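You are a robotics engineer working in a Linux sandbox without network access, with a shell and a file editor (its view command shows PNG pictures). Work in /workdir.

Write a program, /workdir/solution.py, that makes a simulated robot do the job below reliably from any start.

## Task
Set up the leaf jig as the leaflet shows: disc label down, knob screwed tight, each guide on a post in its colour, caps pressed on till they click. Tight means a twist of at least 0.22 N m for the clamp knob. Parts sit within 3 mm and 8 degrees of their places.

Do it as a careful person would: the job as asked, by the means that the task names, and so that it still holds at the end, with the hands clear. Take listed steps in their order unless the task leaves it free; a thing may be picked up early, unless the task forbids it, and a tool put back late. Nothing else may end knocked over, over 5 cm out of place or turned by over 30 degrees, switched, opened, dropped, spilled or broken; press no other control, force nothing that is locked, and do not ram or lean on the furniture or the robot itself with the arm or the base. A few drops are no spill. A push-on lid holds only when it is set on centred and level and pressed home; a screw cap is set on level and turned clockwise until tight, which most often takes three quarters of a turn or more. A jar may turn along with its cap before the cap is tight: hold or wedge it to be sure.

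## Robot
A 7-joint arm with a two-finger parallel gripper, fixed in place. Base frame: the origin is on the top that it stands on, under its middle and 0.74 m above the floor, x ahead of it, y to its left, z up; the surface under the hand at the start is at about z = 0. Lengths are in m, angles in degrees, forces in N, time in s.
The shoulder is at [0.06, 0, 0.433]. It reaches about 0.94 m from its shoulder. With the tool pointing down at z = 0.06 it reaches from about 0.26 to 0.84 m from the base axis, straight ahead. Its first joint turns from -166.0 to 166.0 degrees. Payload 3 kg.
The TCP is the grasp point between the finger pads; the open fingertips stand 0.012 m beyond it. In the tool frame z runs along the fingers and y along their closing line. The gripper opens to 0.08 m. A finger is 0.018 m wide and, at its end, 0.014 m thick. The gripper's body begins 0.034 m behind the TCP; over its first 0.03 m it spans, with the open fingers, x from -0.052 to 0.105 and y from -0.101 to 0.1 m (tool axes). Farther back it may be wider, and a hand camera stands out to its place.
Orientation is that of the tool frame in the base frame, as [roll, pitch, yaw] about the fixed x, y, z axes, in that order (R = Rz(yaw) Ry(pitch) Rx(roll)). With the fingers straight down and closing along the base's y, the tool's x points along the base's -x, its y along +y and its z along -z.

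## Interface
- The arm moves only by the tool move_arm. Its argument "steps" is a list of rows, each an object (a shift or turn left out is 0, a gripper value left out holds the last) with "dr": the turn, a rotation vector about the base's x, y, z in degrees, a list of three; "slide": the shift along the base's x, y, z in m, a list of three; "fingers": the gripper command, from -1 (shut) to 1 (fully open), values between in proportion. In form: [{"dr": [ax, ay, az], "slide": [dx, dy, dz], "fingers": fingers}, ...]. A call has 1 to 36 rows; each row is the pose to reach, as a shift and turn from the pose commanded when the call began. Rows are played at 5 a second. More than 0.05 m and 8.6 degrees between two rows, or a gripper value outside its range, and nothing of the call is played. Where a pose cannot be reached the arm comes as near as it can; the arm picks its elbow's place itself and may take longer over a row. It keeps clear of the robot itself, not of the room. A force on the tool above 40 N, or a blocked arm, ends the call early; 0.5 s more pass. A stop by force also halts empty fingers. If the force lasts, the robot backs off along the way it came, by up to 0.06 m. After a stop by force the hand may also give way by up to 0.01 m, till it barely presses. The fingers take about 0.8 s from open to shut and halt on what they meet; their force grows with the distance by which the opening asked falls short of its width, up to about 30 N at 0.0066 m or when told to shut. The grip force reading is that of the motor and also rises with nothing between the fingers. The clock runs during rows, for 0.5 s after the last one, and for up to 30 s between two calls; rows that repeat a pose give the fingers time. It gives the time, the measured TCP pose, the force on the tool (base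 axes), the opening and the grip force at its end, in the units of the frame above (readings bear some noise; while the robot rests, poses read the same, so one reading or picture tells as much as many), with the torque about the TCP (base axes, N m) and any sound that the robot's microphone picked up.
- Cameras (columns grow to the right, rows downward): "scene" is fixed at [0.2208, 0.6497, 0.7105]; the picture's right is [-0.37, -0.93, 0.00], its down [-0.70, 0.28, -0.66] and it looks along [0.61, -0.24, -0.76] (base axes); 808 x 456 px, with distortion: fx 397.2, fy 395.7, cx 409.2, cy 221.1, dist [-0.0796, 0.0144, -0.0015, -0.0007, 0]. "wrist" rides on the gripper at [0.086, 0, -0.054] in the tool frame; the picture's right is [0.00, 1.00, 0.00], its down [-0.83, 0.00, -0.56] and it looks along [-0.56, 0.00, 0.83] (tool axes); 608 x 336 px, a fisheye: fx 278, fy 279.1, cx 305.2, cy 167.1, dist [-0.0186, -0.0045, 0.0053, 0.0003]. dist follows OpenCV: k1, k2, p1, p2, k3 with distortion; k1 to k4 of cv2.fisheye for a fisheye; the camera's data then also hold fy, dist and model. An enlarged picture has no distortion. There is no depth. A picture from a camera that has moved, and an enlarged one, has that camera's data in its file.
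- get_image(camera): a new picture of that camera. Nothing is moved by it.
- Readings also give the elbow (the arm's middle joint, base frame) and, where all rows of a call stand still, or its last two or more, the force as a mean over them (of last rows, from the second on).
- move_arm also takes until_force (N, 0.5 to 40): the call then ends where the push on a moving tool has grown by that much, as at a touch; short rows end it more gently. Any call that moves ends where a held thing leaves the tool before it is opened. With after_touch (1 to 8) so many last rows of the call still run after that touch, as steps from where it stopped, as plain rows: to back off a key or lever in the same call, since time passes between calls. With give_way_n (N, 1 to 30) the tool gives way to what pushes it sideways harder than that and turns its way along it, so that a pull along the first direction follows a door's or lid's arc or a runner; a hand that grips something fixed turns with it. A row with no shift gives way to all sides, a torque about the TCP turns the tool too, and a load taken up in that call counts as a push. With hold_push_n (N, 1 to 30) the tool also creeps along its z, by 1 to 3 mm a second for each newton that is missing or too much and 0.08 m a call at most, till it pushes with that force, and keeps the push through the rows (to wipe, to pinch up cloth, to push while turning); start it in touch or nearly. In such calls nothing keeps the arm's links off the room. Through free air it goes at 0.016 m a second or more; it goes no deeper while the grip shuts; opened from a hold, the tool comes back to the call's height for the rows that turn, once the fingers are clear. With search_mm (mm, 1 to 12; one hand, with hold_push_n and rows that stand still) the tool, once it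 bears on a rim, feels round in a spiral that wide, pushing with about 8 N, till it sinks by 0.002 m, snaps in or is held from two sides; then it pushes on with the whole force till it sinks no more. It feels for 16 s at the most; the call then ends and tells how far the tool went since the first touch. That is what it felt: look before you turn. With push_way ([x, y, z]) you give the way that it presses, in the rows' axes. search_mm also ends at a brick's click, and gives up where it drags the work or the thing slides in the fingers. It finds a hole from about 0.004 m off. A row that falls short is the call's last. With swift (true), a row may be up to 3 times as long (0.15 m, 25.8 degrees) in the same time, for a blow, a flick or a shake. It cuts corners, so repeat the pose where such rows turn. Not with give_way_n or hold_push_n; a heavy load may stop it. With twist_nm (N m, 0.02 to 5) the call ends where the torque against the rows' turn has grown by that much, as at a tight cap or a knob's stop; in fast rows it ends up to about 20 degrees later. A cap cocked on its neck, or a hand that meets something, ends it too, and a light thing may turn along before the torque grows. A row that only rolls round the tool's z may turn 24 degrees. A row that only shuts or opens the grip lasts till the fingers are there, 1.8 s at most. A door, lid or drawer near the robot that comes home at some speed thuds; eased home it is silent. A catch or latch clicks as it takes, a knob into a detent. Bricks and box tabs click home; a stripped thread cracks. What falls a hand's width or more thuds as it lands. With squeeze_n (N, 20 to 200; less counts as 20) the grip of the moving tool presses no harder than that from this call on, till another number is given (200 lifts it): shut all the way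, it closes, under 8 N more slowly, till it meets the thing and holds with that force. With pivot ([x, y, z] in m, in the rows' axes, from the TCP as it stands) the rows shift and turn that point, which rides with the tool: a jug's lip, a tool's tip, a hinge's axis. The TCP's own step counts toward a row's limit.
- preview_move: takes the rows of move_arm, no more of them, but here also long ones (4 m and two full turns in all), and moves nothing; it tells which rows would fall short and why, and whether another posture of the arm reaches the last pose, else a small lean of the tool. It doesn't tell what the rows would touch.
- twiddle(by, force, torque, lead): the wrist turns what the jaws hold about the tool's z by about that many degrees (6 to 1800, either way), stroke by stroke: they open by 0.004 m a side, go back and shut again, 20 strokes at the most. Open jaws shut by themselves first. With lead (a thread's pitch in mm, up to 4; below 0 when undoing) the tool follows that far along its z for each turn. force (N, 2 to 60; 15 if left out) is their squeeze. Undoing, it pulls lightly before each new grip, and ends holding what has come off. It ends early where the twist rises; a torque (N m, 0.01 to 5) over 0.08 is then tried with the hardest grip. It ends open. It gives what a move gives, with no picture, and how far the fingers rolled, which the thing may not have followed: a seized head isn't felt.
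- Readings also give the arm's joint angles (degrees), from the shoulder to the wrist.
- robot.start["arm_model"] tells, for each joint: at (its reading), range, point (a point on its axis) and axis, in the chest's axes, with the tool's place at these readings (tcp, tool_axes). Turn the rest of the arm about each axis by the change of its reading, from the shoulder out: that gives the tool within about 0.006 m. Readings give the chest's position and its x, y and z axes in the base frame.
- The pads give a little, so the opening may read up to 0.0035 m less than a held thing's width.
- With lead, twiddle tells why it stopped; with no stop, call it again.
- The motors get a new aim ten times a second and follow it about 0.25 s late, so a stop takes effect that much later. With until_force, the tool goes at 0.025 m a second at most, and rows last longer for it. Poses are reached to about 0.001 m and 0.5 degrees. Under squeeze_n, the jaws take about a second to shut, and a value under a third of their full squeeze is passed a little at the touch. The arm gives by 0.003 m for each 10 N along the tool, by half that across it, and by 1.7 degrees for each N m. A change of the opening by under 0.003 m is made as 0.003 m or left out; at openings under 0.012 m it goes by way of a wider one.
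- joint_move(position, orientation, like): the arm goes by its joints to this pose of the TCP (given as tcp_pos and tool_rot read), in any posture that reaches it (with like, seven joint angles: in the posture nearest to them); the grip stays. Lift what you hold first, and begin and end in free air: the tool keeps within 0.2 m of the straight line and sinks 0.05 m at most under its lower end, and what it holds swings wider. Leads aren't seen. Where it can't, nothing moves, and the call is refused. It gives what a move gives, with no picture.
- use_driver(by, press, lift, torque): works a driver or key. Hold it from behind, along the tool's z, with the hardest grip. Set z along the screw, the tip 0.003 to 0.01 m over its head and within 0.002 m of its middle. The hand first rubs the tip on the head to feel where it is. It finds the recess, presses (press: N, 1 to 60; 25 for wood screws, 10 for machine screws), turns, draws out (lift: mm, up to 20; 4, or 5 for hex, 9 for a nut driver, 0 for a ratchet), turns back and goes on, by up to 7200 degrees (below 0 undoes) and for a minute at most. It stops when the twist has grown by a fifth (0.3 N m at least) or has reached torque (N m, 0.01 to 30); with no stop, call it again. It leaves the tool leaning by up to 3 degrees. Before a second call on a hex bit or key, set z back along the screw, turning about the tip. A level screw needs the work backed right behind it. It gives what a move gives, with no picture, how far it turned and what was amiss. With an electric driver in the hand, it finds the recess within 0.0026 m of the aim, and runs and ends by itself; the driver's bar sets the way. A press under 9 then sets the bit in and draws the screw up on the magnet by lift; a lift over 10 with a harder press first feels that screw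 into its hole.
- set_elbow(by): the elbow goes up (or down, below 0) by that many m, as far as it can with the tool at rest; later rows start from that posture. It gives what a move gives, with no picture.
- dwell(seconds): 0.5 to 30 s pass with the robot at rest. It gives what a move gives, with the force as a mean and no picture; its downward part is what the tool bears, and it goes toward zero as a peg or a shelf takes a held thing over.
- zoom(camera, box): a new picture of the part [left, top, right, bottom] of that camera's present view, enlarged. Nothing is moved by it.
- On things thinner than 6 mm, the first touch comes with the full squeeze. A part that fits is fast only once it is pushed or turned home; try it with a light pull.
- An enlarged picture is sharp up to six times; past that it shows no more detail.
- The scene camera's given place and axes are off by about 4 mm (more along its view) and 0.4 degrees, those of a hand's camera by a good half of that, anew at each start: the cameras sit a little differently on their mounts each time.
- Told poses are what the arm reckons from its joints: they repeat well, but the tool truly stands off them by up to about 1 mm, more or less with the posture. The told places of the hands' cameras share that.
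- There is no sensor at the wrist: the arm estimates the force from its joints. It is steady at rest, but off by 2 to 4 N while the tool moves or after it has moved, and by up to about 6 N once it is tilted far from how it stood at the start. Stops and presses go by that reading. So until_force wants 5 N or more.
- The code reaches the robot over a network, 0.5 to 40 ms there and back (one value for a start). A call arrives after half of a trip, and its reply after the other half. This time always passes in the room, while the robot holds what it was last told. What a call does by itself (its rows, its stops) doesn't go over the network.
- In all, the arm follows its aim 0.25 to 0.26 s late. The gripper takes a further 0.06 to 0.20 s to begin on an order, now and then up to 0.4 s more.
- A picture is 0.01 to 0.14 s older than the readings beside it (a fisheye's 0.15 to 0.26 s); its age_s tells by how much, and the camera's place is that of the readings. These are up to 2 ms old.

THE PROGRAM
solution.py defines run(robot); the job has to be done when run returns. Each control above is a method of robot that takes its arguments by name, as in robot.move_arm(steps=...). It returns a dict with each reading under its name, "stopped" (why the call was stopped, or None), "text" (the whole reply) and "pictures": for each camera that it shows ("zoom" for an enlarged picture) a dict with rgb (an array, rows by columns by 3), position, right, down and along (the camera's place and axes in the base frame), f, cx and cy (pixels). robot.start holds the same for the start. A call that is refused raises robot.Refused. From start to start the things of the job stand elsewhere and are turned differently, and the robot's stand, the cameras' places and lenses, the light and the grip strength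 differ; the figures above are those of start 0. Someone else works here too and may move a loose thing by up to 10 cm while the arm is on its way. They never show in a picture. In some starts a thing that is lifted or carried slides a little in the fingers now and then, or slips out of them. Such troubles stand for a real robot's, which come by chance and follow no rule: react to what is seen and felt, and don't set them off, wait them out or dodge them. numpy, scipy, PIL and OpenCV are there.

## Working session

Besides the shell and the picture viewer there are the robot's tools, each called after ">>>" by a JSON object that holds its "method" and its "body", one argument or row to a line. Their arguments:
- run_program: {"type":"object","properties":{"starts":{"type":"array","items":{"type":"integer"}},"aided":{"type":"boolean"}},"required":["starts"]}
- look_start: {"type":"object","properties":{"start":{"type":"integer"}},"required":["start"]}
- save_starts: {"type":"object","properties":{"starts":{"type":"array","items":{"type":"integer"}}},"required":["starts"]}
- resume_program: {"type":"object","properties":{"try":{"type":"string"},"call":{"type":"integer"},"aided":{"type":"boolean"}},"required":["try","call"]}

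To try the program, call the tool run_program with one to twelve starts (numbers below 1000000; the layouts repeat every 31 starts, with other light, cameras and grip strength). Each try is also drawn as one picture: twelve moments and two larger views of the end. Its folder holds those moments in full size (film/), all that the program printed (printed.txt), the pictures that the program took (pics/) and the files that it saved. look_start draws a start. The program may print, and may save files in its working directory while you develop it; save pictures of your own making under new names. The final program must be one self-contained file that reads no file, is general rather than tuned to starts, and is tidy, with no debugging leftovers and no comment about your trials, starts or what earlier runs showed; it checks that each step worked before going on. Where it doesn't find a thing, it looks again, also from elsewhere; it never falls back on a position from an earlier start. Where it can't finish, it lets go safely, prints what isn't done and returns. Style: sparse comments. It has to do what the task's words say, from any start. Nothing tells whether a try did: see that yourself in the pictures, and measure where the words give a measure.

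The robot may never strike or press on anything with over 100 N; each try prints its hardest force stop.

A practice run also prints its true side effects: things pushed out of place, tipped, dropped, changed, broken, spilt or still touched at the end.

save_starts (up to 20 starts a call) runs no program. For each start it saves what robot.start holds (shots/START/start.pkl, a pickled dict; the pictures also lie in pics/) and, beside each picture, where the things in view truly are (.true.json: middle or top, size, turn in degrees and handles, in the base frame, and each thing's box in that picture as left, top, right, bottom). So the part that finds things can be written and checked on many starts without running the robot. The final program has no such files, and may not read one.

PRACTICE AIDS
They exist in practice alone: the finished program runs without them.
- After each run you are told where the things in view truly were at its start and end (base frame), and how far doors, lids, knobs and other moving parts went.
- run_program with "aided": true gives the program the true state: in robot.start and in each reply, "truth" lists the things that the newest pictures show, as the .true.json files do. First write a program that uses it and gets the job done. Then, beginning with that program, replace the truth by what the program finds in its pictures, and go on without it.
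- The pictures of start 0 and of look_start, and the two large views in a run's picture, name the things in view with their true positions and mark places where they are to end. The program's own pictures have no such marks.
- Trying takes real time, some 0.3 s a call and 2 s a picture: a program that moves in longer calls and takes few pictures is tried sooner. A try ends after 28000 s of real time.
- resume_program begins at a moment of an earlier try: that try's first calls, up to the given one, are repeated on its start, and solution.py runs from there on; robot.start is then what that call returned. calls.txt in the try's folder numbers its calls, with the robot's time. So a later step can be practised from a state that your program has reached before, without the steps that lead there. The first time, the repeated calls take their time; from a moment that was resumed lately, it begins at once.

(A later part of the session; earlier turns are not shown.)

>>> {"method": "run_program", "body": {
  "starts": [211,156,157,158,159,160,161,162,163,164,165,166],
  "aided": true
}}

```text
start 211: the program ran to its end; ended at 1063 s after 657 calls; force stops 0; side effects: none; picture: runs/041_start211/film.png
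truly, at the start (base frame, m): leaf jig base middle [0.52, 0.145, 0.029], turned -135.0 degrees; recordable disc middle [0.722, 0.247, 0.071], turned 47.0 degrees; red arc guide middle [0.679, 0.342, 0.019], turned -134.0 degrees; blue arc guide middle [0.612, 0.282, 0.019], turned 137.0 degrees; red arc guide middle [0.374, 0.079, 0.019], turned 88.0 degrees; blue arc guide middle [0.31, -0.027, 0.019], turned -93.0 degrees; black post cap middle [0.574, 0.36, 0.01], turned 34.0 degrees; black post cap middle [0.641, 0.213, 0.019], turned -133.0 degrees; black post cap middle [0.481, -0.036, 0.019], turned 53.0 degrees; black post cap middle [0.407, -0.101, 0.019], turned 120.0 degrees; clamp knob middle [0.336, -0.128, 0.029], turned 107.0 degrees; leaf jig leaflet middle [0.628, -0.09, 0.133], turned -131.0 degrees; jig knob board middle [0.37, -0.016, 0.006], turned -140.0 degrees; jig disc board middle [0.676, 0.288, 0.016], turned -133.0 degrees
truly, at the end (base frame, m): leaf jig base middle [0.519, 0.144, 0.029], turned -136.0 degrees; recordable disc middle [0.519, 0.144, 0.037], turned 43.0 degrees; red arc guide middle [0.517, 0.088, 0.044], turned -91.0 degrees; blue arc guide middle [0.459, 0.145, 0.044], turned 179.0 degrees; red arc guide middle [0.52, 0.2, 0.044], turned 89.0 degrees; blue arc guide middle [0.579, 0.143, 0.044], turned -1.0 degrees; black post cap middle [0.52, 0.221, 0.058], turned 19.0 degrees; black post cap middle [0.442, 0.145, 0.058], turned -88.0 degrees; black post cap middle [0.517, 0.067, 0.058], turned 149.0 degrees; black post cap middle [0.596, 0.142, 0.058], turned -52.0 degrees; clamp knob middle [0.519, 0.144, 0.054], turned 144.0 degrees; leaf jig leaflet middle [0.628, -0.09, 0.133], turned -131.0 degrees;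 jig disc board middle [0.676, 0.288, 0.016], turned -133.0 degrees; jig knob board middle [0.37, -0.016, 0.006], turned -140.0 degrees
The leaf jig is set up.
calls 657 wall 1135 cpu 70

start 156: the program ran to its end; ended at 1216 s after 776 calls; force stops 0; side effects: none; picture: runs/041_start156/film.png
truly, at the start (base frame, m): leaf jig base middle [0.265, 0.42, 0.029], turned -90.0 degrees; recordable disc middle [0.336, 0.635, 0.071], turned 90.0 degrees; red arc guide middle [0.182, 0.692, 0.019], turned -33.0 degrees; blue arc guide middle [0.179, 0.578, 0.017], turned -56.0 degrees; red arc guide middle [0.249, 0.271, 0.019], turned -153.0 degrees; blue arc guide middle [0.232, 0.157, 0.019], turned -180.0 degrees; black post cap middle [0.328, 0.548, 0.019], turned 150.0 degrees; black post cap middle [0.383, 0.245, 0.009], turned -88.0 degrees; black post cap middle [0.376, 0.217, 0.007], turned 146.0 degrees; clamp knob middle [0.335, 0.167, 0.029], turned -99.0 degrees; jig knob board middle [0.275, 0.205, 0.006], turned -90.0 degrees; orange club t-shirt middle [0.339, -0.086, 0.039], its own corners (two of the hem, then the upper outer ends) [[0.242, -0.101, 0.006], [0.332, -0.119, 0.006], [0.412, -0.15, 0.005], [0.303, -0.005, 0.005]], the middle of its top edge [0.438, -0.049, 0.015], 21% lying open; shirt basket middle [0.34, -0.09, 0.033], turned -90.0 degrees; leaf jig leaflet middle [0.518, 0.439, 0.133], turned -94.0 degrees
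truly, at the end (base frame, m): leaf jig base middle [0.264, 0.419, 0.029], turned -90.0 degrees; recordable disc middle [0.264, 0.419, 0.037], turned 89.0 degrees; red arc guide middle [0.304, 0.379, 0.044], turned -45.0 degrees; blue arc guide middle [0.222, 0.377, 0.044], turned -135.0 degrees; red arc guide middle [0.225, 0.46, 0.044], turned 135.0 degrees; blue arc guide middle [0.307, 0.461, 0.044], turned 45.0 degrees; black post cap middle [0.318, 0.364, 0.058], turned 178.0 degrees; black post cap middle [0.319, 0.473, 0.058], turned -139.0 degrees; black post cap middle [0.21, 0.474, 0.058], turned 32.0 degrees; black post cap middle [0.209, 0.365, 0.058], turned -119.0 degrees; clamp knob middle [0.264, 0.419, 0.054], turned -81.0 degrees; jig knob board middle [0.275, 0.205, 0.006], turned -90.0 degrees; jig disc board middle [0.275, 0.635, 0.016], turned -90.0 degrees; leaf jig leaflet middle [0.518, 0.439, 0.133], turned -94.0 degrees
Trying again: the red guide is no longer where it was
Trying again: there is no room to set the cap down
The leaf jig is set up.
calls 776 wall 1241 cpu 96

start 157: the program ran to its end; ended at 1226 s after 773 calls; force stops 0; side effects: none; picture: runs/041_start157/film.png
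truly, at the start (base frame, m): leaf jig base middle [0.265, 0.47, 0.029], turned -90.0 degrees; recordable disc middle [0.336, 0.685, 0.071], turned 90.0 degrees; red arc guide middle [0.198, 0.791, 0.019], turned 144.0 degrees; blue arc guide middle [0.261, 0.636, 0.019], turned 176.0 degrees; red arc guide middle [0.229, 0.312, 0.019], turned 27.0 degrees; blue arc guide middle [0.232, 0.207, 0.019], turned -180.0 degrees; black post cap middle [0.291, 0.725, 0.019], turned 151.0 degrees; black post cap middle [0.339, 0.78, 0.019], turned 76.0 degrees; black post cap middle [0.329, 0.229, 0.019], turned -35.0 degrees; black post cap middle [0.363, 0.193, 0.019], turned -83.0 degrees; clamp knob middle [0.366, 0.09, 0.017], turned -146.0 degrees; jig knob board middle [0.275, 0.255, 0.006], turned -90.0 degrees; jig disc board middle [0.275, 0.685, 0.016], turned -90.0 degrees
truly, at the end (base frame, m): leaf jig base middle [0.265, 0.467, 0.029], turned -94.0 degrees; recordable disc middle [0.265, 0.467, 0.037], turned 85.0 degrees; red arc guide middle [0.227, 0.51, 0.044], turned 131.0 degrees; blue arc guide middle [0.219, 0.428, 0.044], turned -139.0 degrees; red arc guide middle [0.302, 0.425, 0.044], turned -49.0 degrees; blue arc guide middle [0.31, 0.507, 0.044], turned 41.0 degrees; black post cap middle [0.323, 0.518, 0.058], turned -149.0 degrees; black post cap middle [0.207, 0.417, 0.058], turned -170.0 degrees; black post cap middle [0.315, 0.409, 0.058], turned -24.0 degrees; black post cap middle [0.214, 0.525, 0.058], turned -42.0 degrees; clamp knob middle [0.265, 0.467, 0.054], turned -110.0 degrees; jig disc board middle [0.275, 0.685, 0.016], turned -90.0 degrees; leaf jig leaflet middle [0.54, 0.47, 0.133], turned -88.0 degrees; jig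 knob board middle [0.275, 0.255, 0.006], turned -90.0 degrees
Trying again: there is no clear way
The leaf jig is set up.
calls 773 wall 1265 cpu 100

start 158: the program ran to its end; ended at 1148 s after 744 calls; force stops 0; side effects: none; picture: runs/041_start158/film.png
truly, at the start (base frame, m): leaf jig base middle [0.52, 0.145, 0.029], turned -135.0 degrees; recordable disc middle [0.718, 0.247, 0.071], turned 43.0 degrees; red arc guide middle [0.684, 0.354, 0.019], turned -121.0 degrees; blue arc guide middle [0.612, 0.292, 0.019], turned 133.0 degrees; red arc guide middle [0.391, 0.047, 0.019], turned 37.0 degrees; blue arc guide middle [0.31, -0.018, 0.019], turned 135.0 degrees; black post cap middle [0.646, 0.214, 0.019], turned 42.0 degrees; black post cap middle [0.796, 0.313, 0.019], turned -173.0 degrees; black post cap middle [0.488, -0.013, 0.019], turned -15.0 degrees; black post cap middle [0.272, -0.116, 0.007], turned -117.0 degrees; clamp knob middle [0.433, -0.051, 0.029], turned -13.0 degrees; leaf jig leaflet middle [0.658, -0.046, 0.133], turned -132.0 degrees; jig knob board middle [0.375, -0.014, 0.006], turned -135.0 degrees
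truly, at the end (base frame, m): leaf jig base middle [0.518, 0.144, 0.029], turned -137.0 degrees; recordable disc middle [0.519, 0.144, 0.037], turned 43.0 degrees; red arc guide middle [0.52, 0.201, 0.044], turned 89.0 degrees; blue arc guide middle [0.459, 0.146, 0.044], turned 179.0 degrees; red arc guide middle [0.517, 0.087, 0.044], turned -93.0 degrees; blue arc guide middle [0.579, 0.143, 0.044], turned -2.0 degrees; black post cap middle [0.52, 0.221, 0.058], turned -45.0 degrees; black post cap middle [0.595, 0.142, 0.058], turned -118.0 degrees; black post cap middle [0.441, 0.146, 0.058], turned 7.0 degrees; black post cap middle [0.516, 0.067, 0.058], turned -37.0 degrees; clamp knob middle [0.518, 0.144, 0.054], turned 4.0 degrees; leaf jig leaflet middle [0.658, -0.046, 0.133], turned -132.0 degrees; jig knob board middle [0.375, -0.014, 0.006], turned -135.0 degrees; jig disc board middle [0.676, 0.293, 0.016], turned -137.0 degrees
Trying again: the arm didn't get there (stopped in row 5: the held thing left the tool; the commanded pose is now the measured one)
Trying again: the arm didn't get there (stopped in row 6: the held thing left the tool; the commanded pose is now the measured one)
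Trying again: the cap is no longer where it was
The leaf jig is set up.
calls 744 wall 1201 cpu 81

start 159: the program ran to its end; ended at 1240 s after 805 calls; force stops 0; side effects: none; picture: runs/041_start159/film.png
truly, at the start (base frame, m): leaf jig base middle [0.265, 0.47, 0.029], turned -90.0 degrees; recordable disc middle [0.337, 0.685, 0.071], turned 90.0 degrees; red arc guide middle [0.2, 0.788, 0.019], turned -23.0 degrees; blue arc guide middle [0.191, 0.603, 0.019], turned 60.0 degrees; red arc guide middle [0.225, 0.34, 0.019], turned -3.0 degrees; blue arc guide middle [0.232, 0.207, 0.019], turned 180.0 degrees; black post cap middle [0.327, 0.775, 0.019], turned 30.0 degrees; black post cap middle [0.308, 0.69, 0.019], turned -176.0 degrees; black post cap middle [0.362, 0.255, 0.019], turned -33.0 degrees; black post cap middle [0.32, 0.325, 0.019], turned 170.0 degrees; clamp knob middle [0.402, 0.167, 0.017], turned -92.0 degrees
truly, at the end (base frame, m): leaf jig base middle [0.264, 0.468, 0.029], turned -91.0 degrees; recordable disc middle [0.265, 0.468, 0.037], turned 90.0 degrees; red arc guide middle [0.226, 0.509, 0.044], turned 136.0 degrees; blue arc guide middle [0.308, 0.51, 0.044], turned 43.0 degrees; red arc guide middle [0.304, 0.428, 0.044], turned -48.0 degrees; blue arc guide middle [0.221, 0.426, 0.044], turned -136.0 degrees; black post cap middle [0.318, 0.412, 0.058], turned -131.0 degrees; black post cap middle [0.211, 0.524, 0.058], turned -85.0 degrees; black post cap middle [0.32, 0.521, 0.058], turned 44.0 degrees; black post cap middle [0.209, 0.415, 0.058], turned 105.0 degrees; clamp knob middle [0.264, 0.468, 0.054], turned -1.0 degrees; jig knob board middle [0.275, 0.255, 0.006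], turned -90.0 degrees; jig disc board middle [0.275, 0.685, 0.016], turned -90.0 degrees; leaf jig leaflet middle [0.539, 0.467, 0.133], turned -85.0 degrees
Trying again: the arm didn't get there (stopped in row 3: the arm was blocked (arm near the robot's body); the commanded pose is now the measured one)
Trying again: the arm didn't get there (stopped in row 2: the arm was blocked (arm near the robot's body); the commanded pose is now the measured one)
Trying again: the arm didn't get there (stopped in row 2: the arm was blocked (arm near the robot's body); the commanded pose is now the measured one)
Trying again: the arm didn't get there (stopped in row 2: the arm was blocked (arm near the robot's body); the commanded pose is now the measured one)
Trying again: the arm didn't get there (stopped in row 2: the arm was blocked (arm near the robot's body); the commanded pose is now the measured one)
Trying again: the arm didn't get there (stopped in row 2: the arm was blocked (arm near the robot's body); the commanded pose is now the measured one)
Trying again: the knob is no longer where it was
Trying again: the red guide has turned in the fingers
The leaf jig is set up.
calls 805 wall 1240 cpu 85

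start 160: the program ran to its end; ended at 1031 s after 646 calls; force stops 0; side effects: none; picture: runs/041_start160/film.png
truly, at the start (base frame, m): leaf jig base middle [0.45, 0.161, 0.029], turned -144.0 degrees; recordable disc middle [0.687, 0.211, 0.071], turned 45.0 degrees; red arc guide middle [0.643, 0.367, 0.019], turned 6.0 degrees; blue arc guide middle [0.584, 0.257, 0.019], turned -145.0 degrees; red arc guide middle [0.345, 0.012, 0.019], turned 135.0 degrees; blue arc guide middle [0.275, -0.053, 0.019], turned 135.0 degrees; black post cap middle [0.668, 0.247, 0.019], turned 107.0 degrees; black post cap middle [0.63, 0.155, 0.019], turned 132.0 degrees; black post cap middle [0.353, 0.098, 0.007], turned -172.0 degrees; black post cap middle [0.464, 0.014, 0.007], turned 17.0 degrees; clamp knob middle [0.376, -0.109, 0.029], turned -95.0 degrees
truly, at the end (base frame, m): leaf jig base middle [0.448, 0.16, 0.029], turned -146.0 degrees; recordable disc middle [0.449, 0.16, 0.037], turned 33.0 degrees; red arc guide middle [0.438, 0.105, 0.044], turned -101.0 degrees; blue arc guide middle [0.39, 0.172, 0.044], turned 169.0 degrees; red arc guide middle [0.459, 0.216, 0.044], turned 79.0 degrees; blue arc guide middle [0.508, 0.15, 0.044], turned -11.0 degrees; black post cap middle [0.373, 0.175, 0.058], turned 122.0 degrees; black post cap middle [0.524, 0.146, 0.058], turned -143.0 degrees; black post cap middle [0.434, 0.085, 0.058], turned -159.0 degrees; black post cap middle [0.463, 0.236, 0.058], turned -82.0 degrees; clamp knob middle [0.448, 0.16, 0.054], turned -73.0 degrees; jig disc board middle [0.644, 0.254, 0.016], turned -135.0 degrees; jig knob board middle [0.339, -0.05, 0.006], turned -135.0 degrees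; leaf jig leaflet middle [0.618, -0.137, 0.133], turned -128.0 degrees
The leaf jig is set up.
calls 646 wall 1063 cpu 69

start 161: the program ran to its end; ended at 1213 s after 756 calls; force stops 0; side effects: none; picture: runs/041_start161/film.png
truly, at the start (base frame, m): leaf jig base middle [0.265, 0.47, 0.029], turned -90.0 degrees; recordable disc middle [0.334, 0.683, 0.071], turned 91.0 degrees; red arc guide middle [0.231, 0.728, 0.019], turned -179.0 degrees; blue arc guide middle [0.171, 0.638, 0.016], turned -92.0 degrees; red arc guide middle [0.197, 0.328, 0.019], turned -101.0 degrees; blue arc guide middle [0.232, 0.207, 0.019], turned -180.0 degrees; black post cap middle [0.265, 0.8, 0.007], turned 56.0 degrees; black post cap middle [0.347, 0.599, 0.019], turned 119.0 degrees; black post cap middle [0.351, 0.135, 0.009], turned 9.0 degrees; black post cap middle [0.347, 0.242, 0.019], turned -134.0 degrees; clamp knob middle [0.297, 0.179, 0.029], turned -2.0 degrees; jig knob board middle [0.275, 0.255, 0.006], turned -90.0 degrees; leaf jig leaflet middle [0.523, 0.567, 0.133], turned -94.0 degrees
truly, at the end (base frame, m): leaf jig base middle [0.265, 0.468, 0.029], turned -91.0 degrees; recordable disc middle [0.265, 0.468, 0.037], turned 89.0 degrees; red arc guide middle [0.225, 0.509, 0.044], turned 134.0 degrees; blue arc guide middle [0.307, 0.51, 0.044], turned 44.0 degrees; red arc guide middle [0.305, 0.428, 0.044], turned -46.0 degrees; blue arc guide middle [0.222, 0.426, 0.044], turned -136.0 degrees; black post cap middle [0.319, 0.413, 0.058], turned -161.0 degrees; black post cap middle [0.211, 0.523, 0.058], turned 153.0 degrees; black post cap middle [0.32, 0.522, 0.058], turned 14.0 degrees; black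 post cap middle [0.21, 0.414, 0.058], turned -32.0 degrees; clamp knob middle [0.265, 0.468, 0.054], turned 10.0 degrees; jig disc board middle [0.272, 0.681, 0.016], turned -89.0 degrees; jig knob board middle [0.275, 0.255, 0.006], turned -90.0 degrees; leaf jig leaflet middle [0.523, 0.567, 0.133], turned -94.0 degrees
Trying again: the knob is no longer where it was
Trying again: the blue guide didn't go on
The leaf jig is set up.
calls 756 wall 1285 cpu 86

start 162: the program ran to its end; ended at 1139 s after 725 calls; force stops 0; side effects: none; picture: runs/041_start162/film.png
truly, at the start (base frame, m): leaf jig base middle [0.265, 0.47, 0.029], turned -90.0 degrees; recordable disc middle [0.337, 0.685, 0.071], turned 90.0 degrees; red arc guide middle [0.18, 0.757, 0.017], turned -100.0 degrees; blue arc guide middle [0.216, 0.614, 0.019], turned 162.0 degrees; red arc guide middle [0.258, 0.322, 0.019], turned -15.0 degrees; blue arc guide middle [0.233, 0.21, 0.019], turned 178.0 degrees; black post cap middle [0.288, 0.712, 0.019], turned 93.0 degrees; black post cap middle [0.3, 0.605, 0.019], turned -90.0 degrees; black post cap middle [0.396, 0.351, 0.007], turned -154.0 degrees; black post cap middle [0.284, 0.182, 0.019], turned -83.0 degrees; clamp knob middle [0.452, 0.2, 0.017], turned 28.0 degrees; jig disc board middle [0.275, 0.685, 0.016], turned -90.0 degrees
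truly, at the end (base frame, m): leaf jig base middle [0.265, 0.469, 0.029], turned -91.0 degrees; recordable disc middle [0.265, 0.469, 0.037], turned 89.0 degrees; red arc guide middle [0.225, 0.509, 0.044], turned 135.0 degrees; blue arc guide middle [0.308, 0.511, 0.044], turned 45.0 degrees; red arc guide middle [0.305, 0.429, 0.044], turned -46.0 degrees; blue arc guide middle [0.222, 0.427, 0.044], turned -135.0 degrees; black post cap middle [0.211, 0.524, 0.058], turned 85.0 degrees; black post cap middle [0.21, 0.415, 0.058], turned -136.0 degrees; black post cap middle [0.32, 0.523, 0.058], turned 41.0 degrees; black post cap middle [0.319, 0.414, 0.058], turned -87.0 degrees; clamp knob middle [0.265, 0.469, 0.054], turned -16.0 degrees; leaf jig leaflet middle [0.513, 0.525, 0.133], turned -92.0 degrees; jig disc board middle [0.275, 0.685, 0.016], turned -90.0 degrees; jig knob board middle [0.278, 0.257, 0.006], turned -92.0 degrees
Trying again: the blue guide didn't go on
The leaf jig is set up.
calls 725 wall 1175 cpu 79

start 163: the program ran to its end; ended at 963 s after 601 calls; force stops 0; side effects: none; picture: runs/041_start163/film.png
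truly, at the start (base frame, m): leaf jig base middle [0.52, 0.145, 0.029], turned -135.0 degrees; recordable disc middle [0.72, 0.234, 0.071], turned 42.0 degrees; red arc guide middle [0.704, 0.371, 0.019], turned 46.0 degrees; blue arc guide middle [0.605, 0.334, 0.019], turned -21.0 degrees; red arc guide middle [0.378, 0.048, 0.019], turned 136.0 degrees; blue arc guide middle [0.309, -0.019, 0.019], turned 136.0 degrees; black post cap middle [0.725, 0.279, 0.019], turned 117.0 degrees; black post cap middle [0.676, 0.231, 0.019], turned 137.0 degrees; black post cap middle [0.459, -0.022, 0.019], turned -2.0 degrees; black post cap middle [0.521, -0.004, 0.007], turned -158.0 degrees; clamp knob middle [0.376, -0.104, 0.029], turned 57.0 degrees
truly, at the end (base frame, m): leaf jig base middle [0.519, 0.144, 0.029], turned -135.0 degrees; recordable disc middle [0.519, 0.144, 0.037], turned 44.0 degrees; red arc guide middle [0.52, 0.201, 0.044], turned 90.0 degrees; blue arc guide middle [0.459, 0.145, 0.044], turned 179.0 degrees; red arc guide middle [0.519, 0.087, 0.044], turned -91.0 degrees; blue arc guide middle [0.579, 0.144, 0.044], turned -1.0 degrees; black post cap middle [0.596, 0.144, 0.058], turned 151.0 degrees; black post cap middle [0.519, 0.221, 0.058], turned -137.0 degrees; black post cap middle [0.442, 0.145, 0.058], turned 44.0 degrees; black post cap middle [0.519, 0.067, 0.058], turned -137.0 degrees; clamp knob middle [0.519, 0.144, 0.054], turned 89.0 degrees; jig disc board middle [0.679, 0.279, 0.016], turned -138.0 degrees; leaf jig leaflet middle [0.663, -0.045, 0.133], turned -136.0 degrees; jig knob board middle [0.373, -0.015, 0.006], turned -134.0 degrees
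The leaf jig is set up.
calls 601 wall 1011 cpu 62

start 164: the program ran to its end; ended at 903 s after 548 calls; force stops 0; side effects: none; picture: runs/041_start164/film.png
truly, at the start (base frame, m): leaf jig base middle [0.52, 0.145, 0.029], turned -135.0 degrees; recordable disc middle [0.73, 0.242, 0.071], turned 52.0 degrees; red arc guide middle [0.682, 0.392, 0.019], turned -122.0 degrees; blue arc guide middle [0.618, 0.27, 0.019], turned 142.0 degrees; red arc guide middle [0.381, 0.048, 0.019], turned 135.0 degrees; blue arc guide middle [0.31, -0.018, 0.019], turned 135.0 degrees; black post cap middle [0.589, 0.33, 0.007], turned -93.0 degrees; black post cap middle [0.703, 0.303, 0.019], turned 91.0 degrees; black post cap middle [0.521, 0.005, 0.007], turned 136.0 degrees; black post cap middle [0.458, 0.004, 0.019], turned 23.0 degrees; clamp knob middle [0.42, -0.091, 0.029], turned -45.0 degrees; jig knob board middle [0.375, -0.014, 0.006], turned -135.0 degrees; leaf jig leaflet middle [0.662, -0.088, 0.133], turned -136.0 degrees; jig disc board middle [0.681, 0.281, 0.016], turned -128.0 degrees
truly, at the end (base frame, m): leaf jig base middle [0.519, 0.144, 0.029], turned -136.0 degrees; recordable disc middle [0.52, 0.144, 0.037], turned 43.0 degrees; red arc guide middle [0.519, 0.088, 0.044], turned -91.0 degrees; blue arc guide middle [0.46, 0.145, 0.044], turned 180.0 degrees; red arc guide middle [0.52, 0.201, 0.044], turned 90.0 degrees; blue arc guide middle [0.579, 0.144, 0.044], turned -1.0 degrees; black post cap middle [0.52, 0.221, 0.058], turned -43.0 degrees; black post cap middle [0.596, 0.143, 0.058], turned 139.0 degrees; black post cap middle [0.442, 0.145, 0.058], turned 152.0 degrees; black post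 cap middle [0.518, 0.067, 0.058], turned 14.0 degrees; clamp knob middle [0.519, 0.144, 0.054], turned -14.0 degrees; jig disc board middle [0.681, 0.281, 0.016], turned -128.0 degrees; jig knob board middle [0.375, -0.014, 0.006], turned -135.0 degrees; leaf jig leaflet middle [0.662, -0.088, 0.133], turned -136.0 degrees
The leaf jig is set up.
calls 548 wall 1002 cpu 58

start 165: the program ran to its end; ended at 1158 s after 765 calls; force stops 0; side effects: none; picture: runs/041_start165/film.png
truly, at the start (base frame, m): leaf jig base middle [0.265, 0.47, 0.029], turned -90.0 degrees; recordable disc middle [0.341, 0.671, 0.071], turned 89.0 degrees; red arc guide middle [0.198, 0.749, 0.019], turned 124.0 degrees; blue arc guide middle [0.236, 0.625, 0.019], turned 179.0 degrees; red arc guide middle [0.235, 0.303, 0.019], turned -180.0 degrees; blue arc guide middle [0.232, 0.207, 0.019], turned -180.0 degrees; black post cap middle [0.306, 0.657, 0.019], turned 19.0 degrees; black post cap middle [0.304, 0.616, 0.019], turned 175.0 degrees; black post cap middle [0.375, 0.404, 0.007], turned -137.0 degrees; black post cap middle [0.376, 0.209, 0.007], turned -77.0 degrees; clamp knob middle [0.399, 0.266, 0.017], turned -92.0 degrees; leaf jig leaflet middle [0.521, 0.527, 0.133], turned -90.0 degrees; jig knob board middle [0.275, 0.255, 0.006], turned -90.0 degrees; orange club t-shirt middle [0.339, -0.036, 0.039], its own corners (two of the hem, then the upper outer ends) [[0.242, -0.051, 0.006], [0.331, -0.069, 0.006], [0.412, -0.1, 0.005], [0.303, 0.045, 0.005]], the middle of its top edge [0.438, 0.001, 0.015], 21% lying open
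truly, at the end (base frame, m): leaf jig base middle [0.264, 0.469, 0.029], turned -92.0 degrees; recordable disc middle [0.265, 0.469, 0.037], turned 87.0 degrees; red arc guide middle [0.304, 0.427, 0.044], turned -47.0 degrees; blue arc guide middle [0.221, 0.428, 0.044], turned -136.0 degrees; red arc guide middle [0.226, 0.51, 0.044], turned 133.0 degrees; blue arc guide middle [0.308, 0.51, 0.044], turned 43.0 degrees; black post cap middle [0.211, 0.525, 0.058], turned 7.0 degrees; black post cap middle [0.32, 0.521, 0.058], turned 171.0 degrees; black post cap middle [0.317, 0.413, 0.058], turned 173.0 degrees; black post cap middle [0.208, 0.416, 0.058], turned -33.0 degrees; clamp knob middle [0.264, 0.469, 0.054], turned -153.0 degrees; jig knob board middle [0.275, 0.255, 0.006], turned -90.0 degrees; leaf jig leaflet middle [0.521, 0.527, 0.133], turned -90.0 degrees; jig disc board middle [0.279, 0.672, 0.016], turned -91.0 degrees
Trying again: there is no clear way
The leaf jig is set up.
calls 765 wall 1185 cpu 90

start 166: the program ran to its end; ended at 987 s after 622 calls; force stops 0; side effects: none; picture: runs/041_start166/film.png
truly, at the start (base frame, m): leaf jig base middle [0.265, 0.52, 0.029], turned -90.0 degrees; recordable disc middle [0.336, 0.735, 0.071], turned 90.0 degrees; red arc guide middle [0.18, 0.79, 0.017], turned 103.0 degrees; blue arc guide middle [0.17, 0.67, 0.015], turned 78.0 degrees; red arc guide middle [0.204, 0.393, 0.019], turned -78.0 degrees; blue arc guide middle [0.232, 0.257, 0.019], turned -180.0 degrees; black post cap middle [0.302, 0.402, 0.019], turned -6.0 degrees; black post cap middle [0.263, 0.187, 0.007], turned -17.0 degrees; clamp knob middle [0.34, 0.28, 0.029], turned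 92.0 degrees; jig knob board middle [0.275, 0.305, 0.006], turned -90.0 degrees
truly, at the end (base frame, m): leaf jig base middle [0.265, 0.519, 0.029], turned -91.0 degrees; recordable disc middle [0.265, 0.519, 0.037], turned 88.0 degrees; red arc guide middle [0.226, 0.56, 0.044], turned 134.0 degrees; blue arc guide middle [0.307, 0.56, 0.044], turned 44.0 degrees; red arc guide middle [0.304, 0.479, 0.044], turned -46.0 degrees; blue arc guide middle [0.221, 0.477, 0.044], turned -136.0 degrees; black post cap middle [0.32, 0.572, 0.058], turned 17.0 degrees; black post cap middle [0.318, 0.463, 0.058], turned -86.0 degrees; black post cap middle [0.209, 0.466, 0.058], turned -58.0 degrees; black post cap middle [0.211, 0.574, 0.058], turned 55.0 degrees; clamp knob middle [0.265, 0.519, 0.054], turned 117.0 degrees; jig disc board middle [0.275, 0.735, 0.016], turned -90.0 degrees; jig knob board middle [0.275, 0.305, 0.006], turned -90.0 degrees; leaf jig leaflet middle [0.541, 0.582, 0.133], turned -93.0 degrees
The leaf jig is set up.
calls 622 wall 1044 cpu 68
```

```bash
cd /workdir; cat dev/mk.sh; cp solution.py /tmp/dev_build.py; dev/mk.sh final; cmp solution.py dev/final_v1.py && echo same; wc -l solution.py; ls runs | tail -30
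```

```text
#!/bin/bash
cd /workdir
if [ "$1" = final ]; then cat src/*.py > solution.py; else cat src/*.py dev/trace.py "$@" > solution.py; fi
python3 -c "import ast;ast.parse(open('/workdir/solution.py').read())"; wc -l solution.py
1874 solution.py
same
1874 solution.py
039_start150
039_start151
039_start152
039_start153
039_start154
039_start155
040_start201
040_start202
040_start203
040_start204
040_start205
040_start206
040_start207
040_start208
040_start209
040_start210
040_start211
040_start212
041_start156
041_start157
041_start158
041_start159
041_start160
041_start161
041_start162
041_start163
041_start164
041_start165
041_start166
041_start211
```

```bash
cd /workdir; wc -l src/*; cat src/10_base.py src/40_arm.py
```

```text
  101 src/10_base.py
  176 src/15_shapes.py
  125 src/20_chain.py
  442 src/30_sight.py
  106 src/40_arm.py
  317 src/50_room.py
  143 src/60_grasp.py
  464 src/70_job.py
 1874 total
"""Sets up the leaf jig: the disc, the clamp knob, four arc guides and four post caps.

Things are found by fitting their shapes to pictures of the wrist camera. A part that lies badly for its seat is
first stood upright on a free patch of the table.
"""
from collections import namedtuple
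from contextlib import suppress
from dataclasses import dataclass
from functools import cached_property, lru_cache
from itertools import combinations, product

import cv2
import numpy as np
from scipy import ndimage
from scipy.spatial import ConvexHull
from scipy.spatial.transform import Rotation

MM = 1e-3
X, Y, Z = np.eye(3)


class Trouble(Exception):
    """A step went wrong in a way that another look and another try may mend."""


def vec(*values):
    return np.array(values, float)


def norm(v):
    return np.linalg.norm(v, axis=-1)


def dot(a, b):
    return (a * b).sum(-1)


def unit(v):
    return np.asarray(v, float) / np.maximum(norm(v), 1e-12)[..., None]


def flat(v):
    return v * vec(1, 1, 0)


def turn(axis, degrees):
    return Rotation.from_rotvec(unit(axis) * np.asarray(degrees)[..., None], degrees=True).as_matrix()


def heading(v):
    return np.degrees(np.arctan2(v[1], v[0]))


def towards(degrees):
    return turn(Z, degrees) @ X


def angle(a, b):
    return np.degrees(np.arccos(np.clip(dot(unit(a), unit(b)), -1, 1)))


def tool_down(yaw, lean=0.0):
    """Fingers down with the camera's side towards yaw; a positive lean swings the hand that way over the fingers."""
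    return turn(Z, yaw) @ turn(X, 180) @ turn(Y, -np.asarray(lean))


def grid(xs, ys, zs):
    return np.array(list(product(xs, ys, zs))) * MM


class Pose(namedtuple("Pose", "p R")):
    def __matmul__(self, other):
        if isinstance(other, Pose):
            return Pose(self.p + self.R @ other.p, self.R @ other.R)
        return self.p + other @ self.R.T

    @property
    def inverse(self):
        return Pose(-self.R.T @ self.p, self.R.T)

    def shifted(self, by):
        return Pose(self.p + by, self.R)

    def turned(self, R, about):
        return Pose(about + R @ (self.p - about), R @ self.R)

    def nudged(self, x, about, axes=np.eye(3)):
        """Shifted by x[:3] mm and turned by x[3:6] degrees, both along the given axes."""
        spin = Rotation.from_rotvec(axes @ x[3:6], degrees=True).as_matrix()
        return self.turned(spin, about).shifted(axes @ x[:3] * MM)

    def turn_to(self, other):
        return Rotation.from_matrix(other.R @ self.R.T).as_rotvec(degrees=True)


def standing(p, yaw=0.0):
    return Pose(p, turn(Z, yaw))


def tool_pose(reply):
    return Pose(vec(*reply["tcp_pos"]), Rotation.from_euler("xyz", reply["tool_rot"], degrees=True).as_matrix())


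# ---------------------------------------------------------------- the arm

Held = namedtuple("Held", "kind pose width")


class Arm:
    """Moves and pictures, with track kept of the commanded pose and of the part in the hand."""

    def __init__(self, robot):
        self.robot, self.eye, self.held = robot, Eye(robot.start), None
        self.note(robot.start)

    def note(self, reply, goal=None):
        """Takes in a reply and tells whether the tool got to the goal."""
        self.reply, self.pose, self.width = reply, tool_pose(reply), reply["width"]
        self.joints = vec(*reply["joint angles"])
        arrived = (goal is not None and not reply["stopped"] and norm(goal.p - self.pose.p) < 1.5 * MM
                   and norm(goal.turn_to(self.pose)) < 1.5)
        self.aim = goal if arrived else self.pose
        return arrived

    def line(self, goal, step=0.03, **options):
        shift, spin = goal.p - self.aim.p, self.aim.turn_to(goal)
        count = int(min(35, max(norm(shift) / step, norm(spin) / 6) + 1))
        shares = [*np.arange(1, count + 1) / count, 1]
        rows = [{"slide": (shift * share).tolist(), "dr": (spin * share).tolist()} for share in shares]
        return self.note(self.robot.move_arm(steps=rows, **options), goal)

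    def expect(self, goal):
        if self.reply["stopped"] or norm(goal.p - self.pose.p) > 5 * MM or norm(goal.turn_to(self.pose)) > 4:
            raise Trouble(f"the arm didn't get there ({self.reply['stopped'] or 'it fell short'})")

    def go(self, goal, step=0.03, **options):
        if norm(goal.p - self.aim.p) > 0.1 * MM or norm(goal.turn_to(self.aim)) > 0.1:
            if not self.line(goal, step, **options) and not self.reply["stopped"]:
                self.line(goal, step, **options)
            self.expect(goal)

    def feel(self, goal):
        """Goes slowly, and stops at a touch."""
        return self.line(goal, 4 * MM, until_force=7)

    def rise(self, by, step=0.015):
        self.go(self.aim.shifted(by * Z), step)

    def jump(self, goal, posture):
        orientation = Rotation.from_matrix(goal.R).as_euler("xyz", degrees=True)
        self.note(self.robot.joint_move(position=goal.p.tolist(), orientation=orientation.tolist(),
                                        like=posture.tolist()), goal)
        self.expect(goal)

    def reaches(self, goal):
        rows = [{"slide": (goal.p - self.aim.p).tolist(), "dr": self.aim.turn_to(goal).tolist()}]
        return not self.robot.preview_move(steps=rows).get("would fall short")

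    def fingers(self, *widths):
        rows = [{"fingers": float(np.clip(width / 0.04 - 1, -1, 1))} for width in widths]
        self.note(self.robot.move_arm(steps=rows), self.aim)

    def press(self, force):
        """Feels for a hole, pushes straight down, eases off again, and tells whether something clicked."""
        self.note(self.robot.move_arm(steps=[{}] * 3, hold_push_n=force, push_way=[0, 0, -1], search_mm=3))
        clicked, push = self.clicked, self.reply["ft_force"][2]
        if push > 10:
            self.note(self.robot.move_arm(steps=[{"slide": [0, 0, 0.25 * MM * push]}] * 2))
        return clicked

    @property
    def clicked(self):
        return any(sound in str(self.reply.get("heard")) for sound in ("snap", "click"))

    @property
    def lost_hold(self):
        return self.held is not None and abs(self.width - self.held.width) > 6 * MM

    @property
    def load(self):
        return norm(vec(*self.reply["ft_force"]))

    @property
    def carried(self):
        hand = [(hand_shape(round(self.width / MM)), self.pose)]
        return hand + [(self.held.kind.shape, self.pose @ self.held.pose)] if self.held else hand

    @property
    def outline(self):
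        """Points on the hand and on what it holds, in the tool's frame."""
        load = [self.held.pose @ corners(self.held.kind.shape)[::3]] if self.held else []
        return np.vstack([HAND_POINTS, finger_points(self.width), *load])

    def rest(self):
        self.note(self.robot.dwell(seconds=0.5), self.aim)

    def wide(self):
        self.rest()
        return View(self.robot.get_image(camera="wrist")["pictures"]["wrist"], self.eye, self.pose, self.carried)

    def zoom(self, point, half):
        lens = View(self.robot.start["pictures"]["wrist"], self.eye, self.pose, [])
        reach = int(min(half * lens.scale(point), lens.size[1] / 2 - 1))
        middle = np.clip(lens.pixels(point), reach, lens.size - reach).astype(int)
        self.rest()
        reply = self.robot.zoom(camera="wrist", box=[*(middle - reach).tolist(), *(middle + reach).tolist()])
        return View(reply["pictures"]["zoom"], self.eye, self.pose, self.carried)
```

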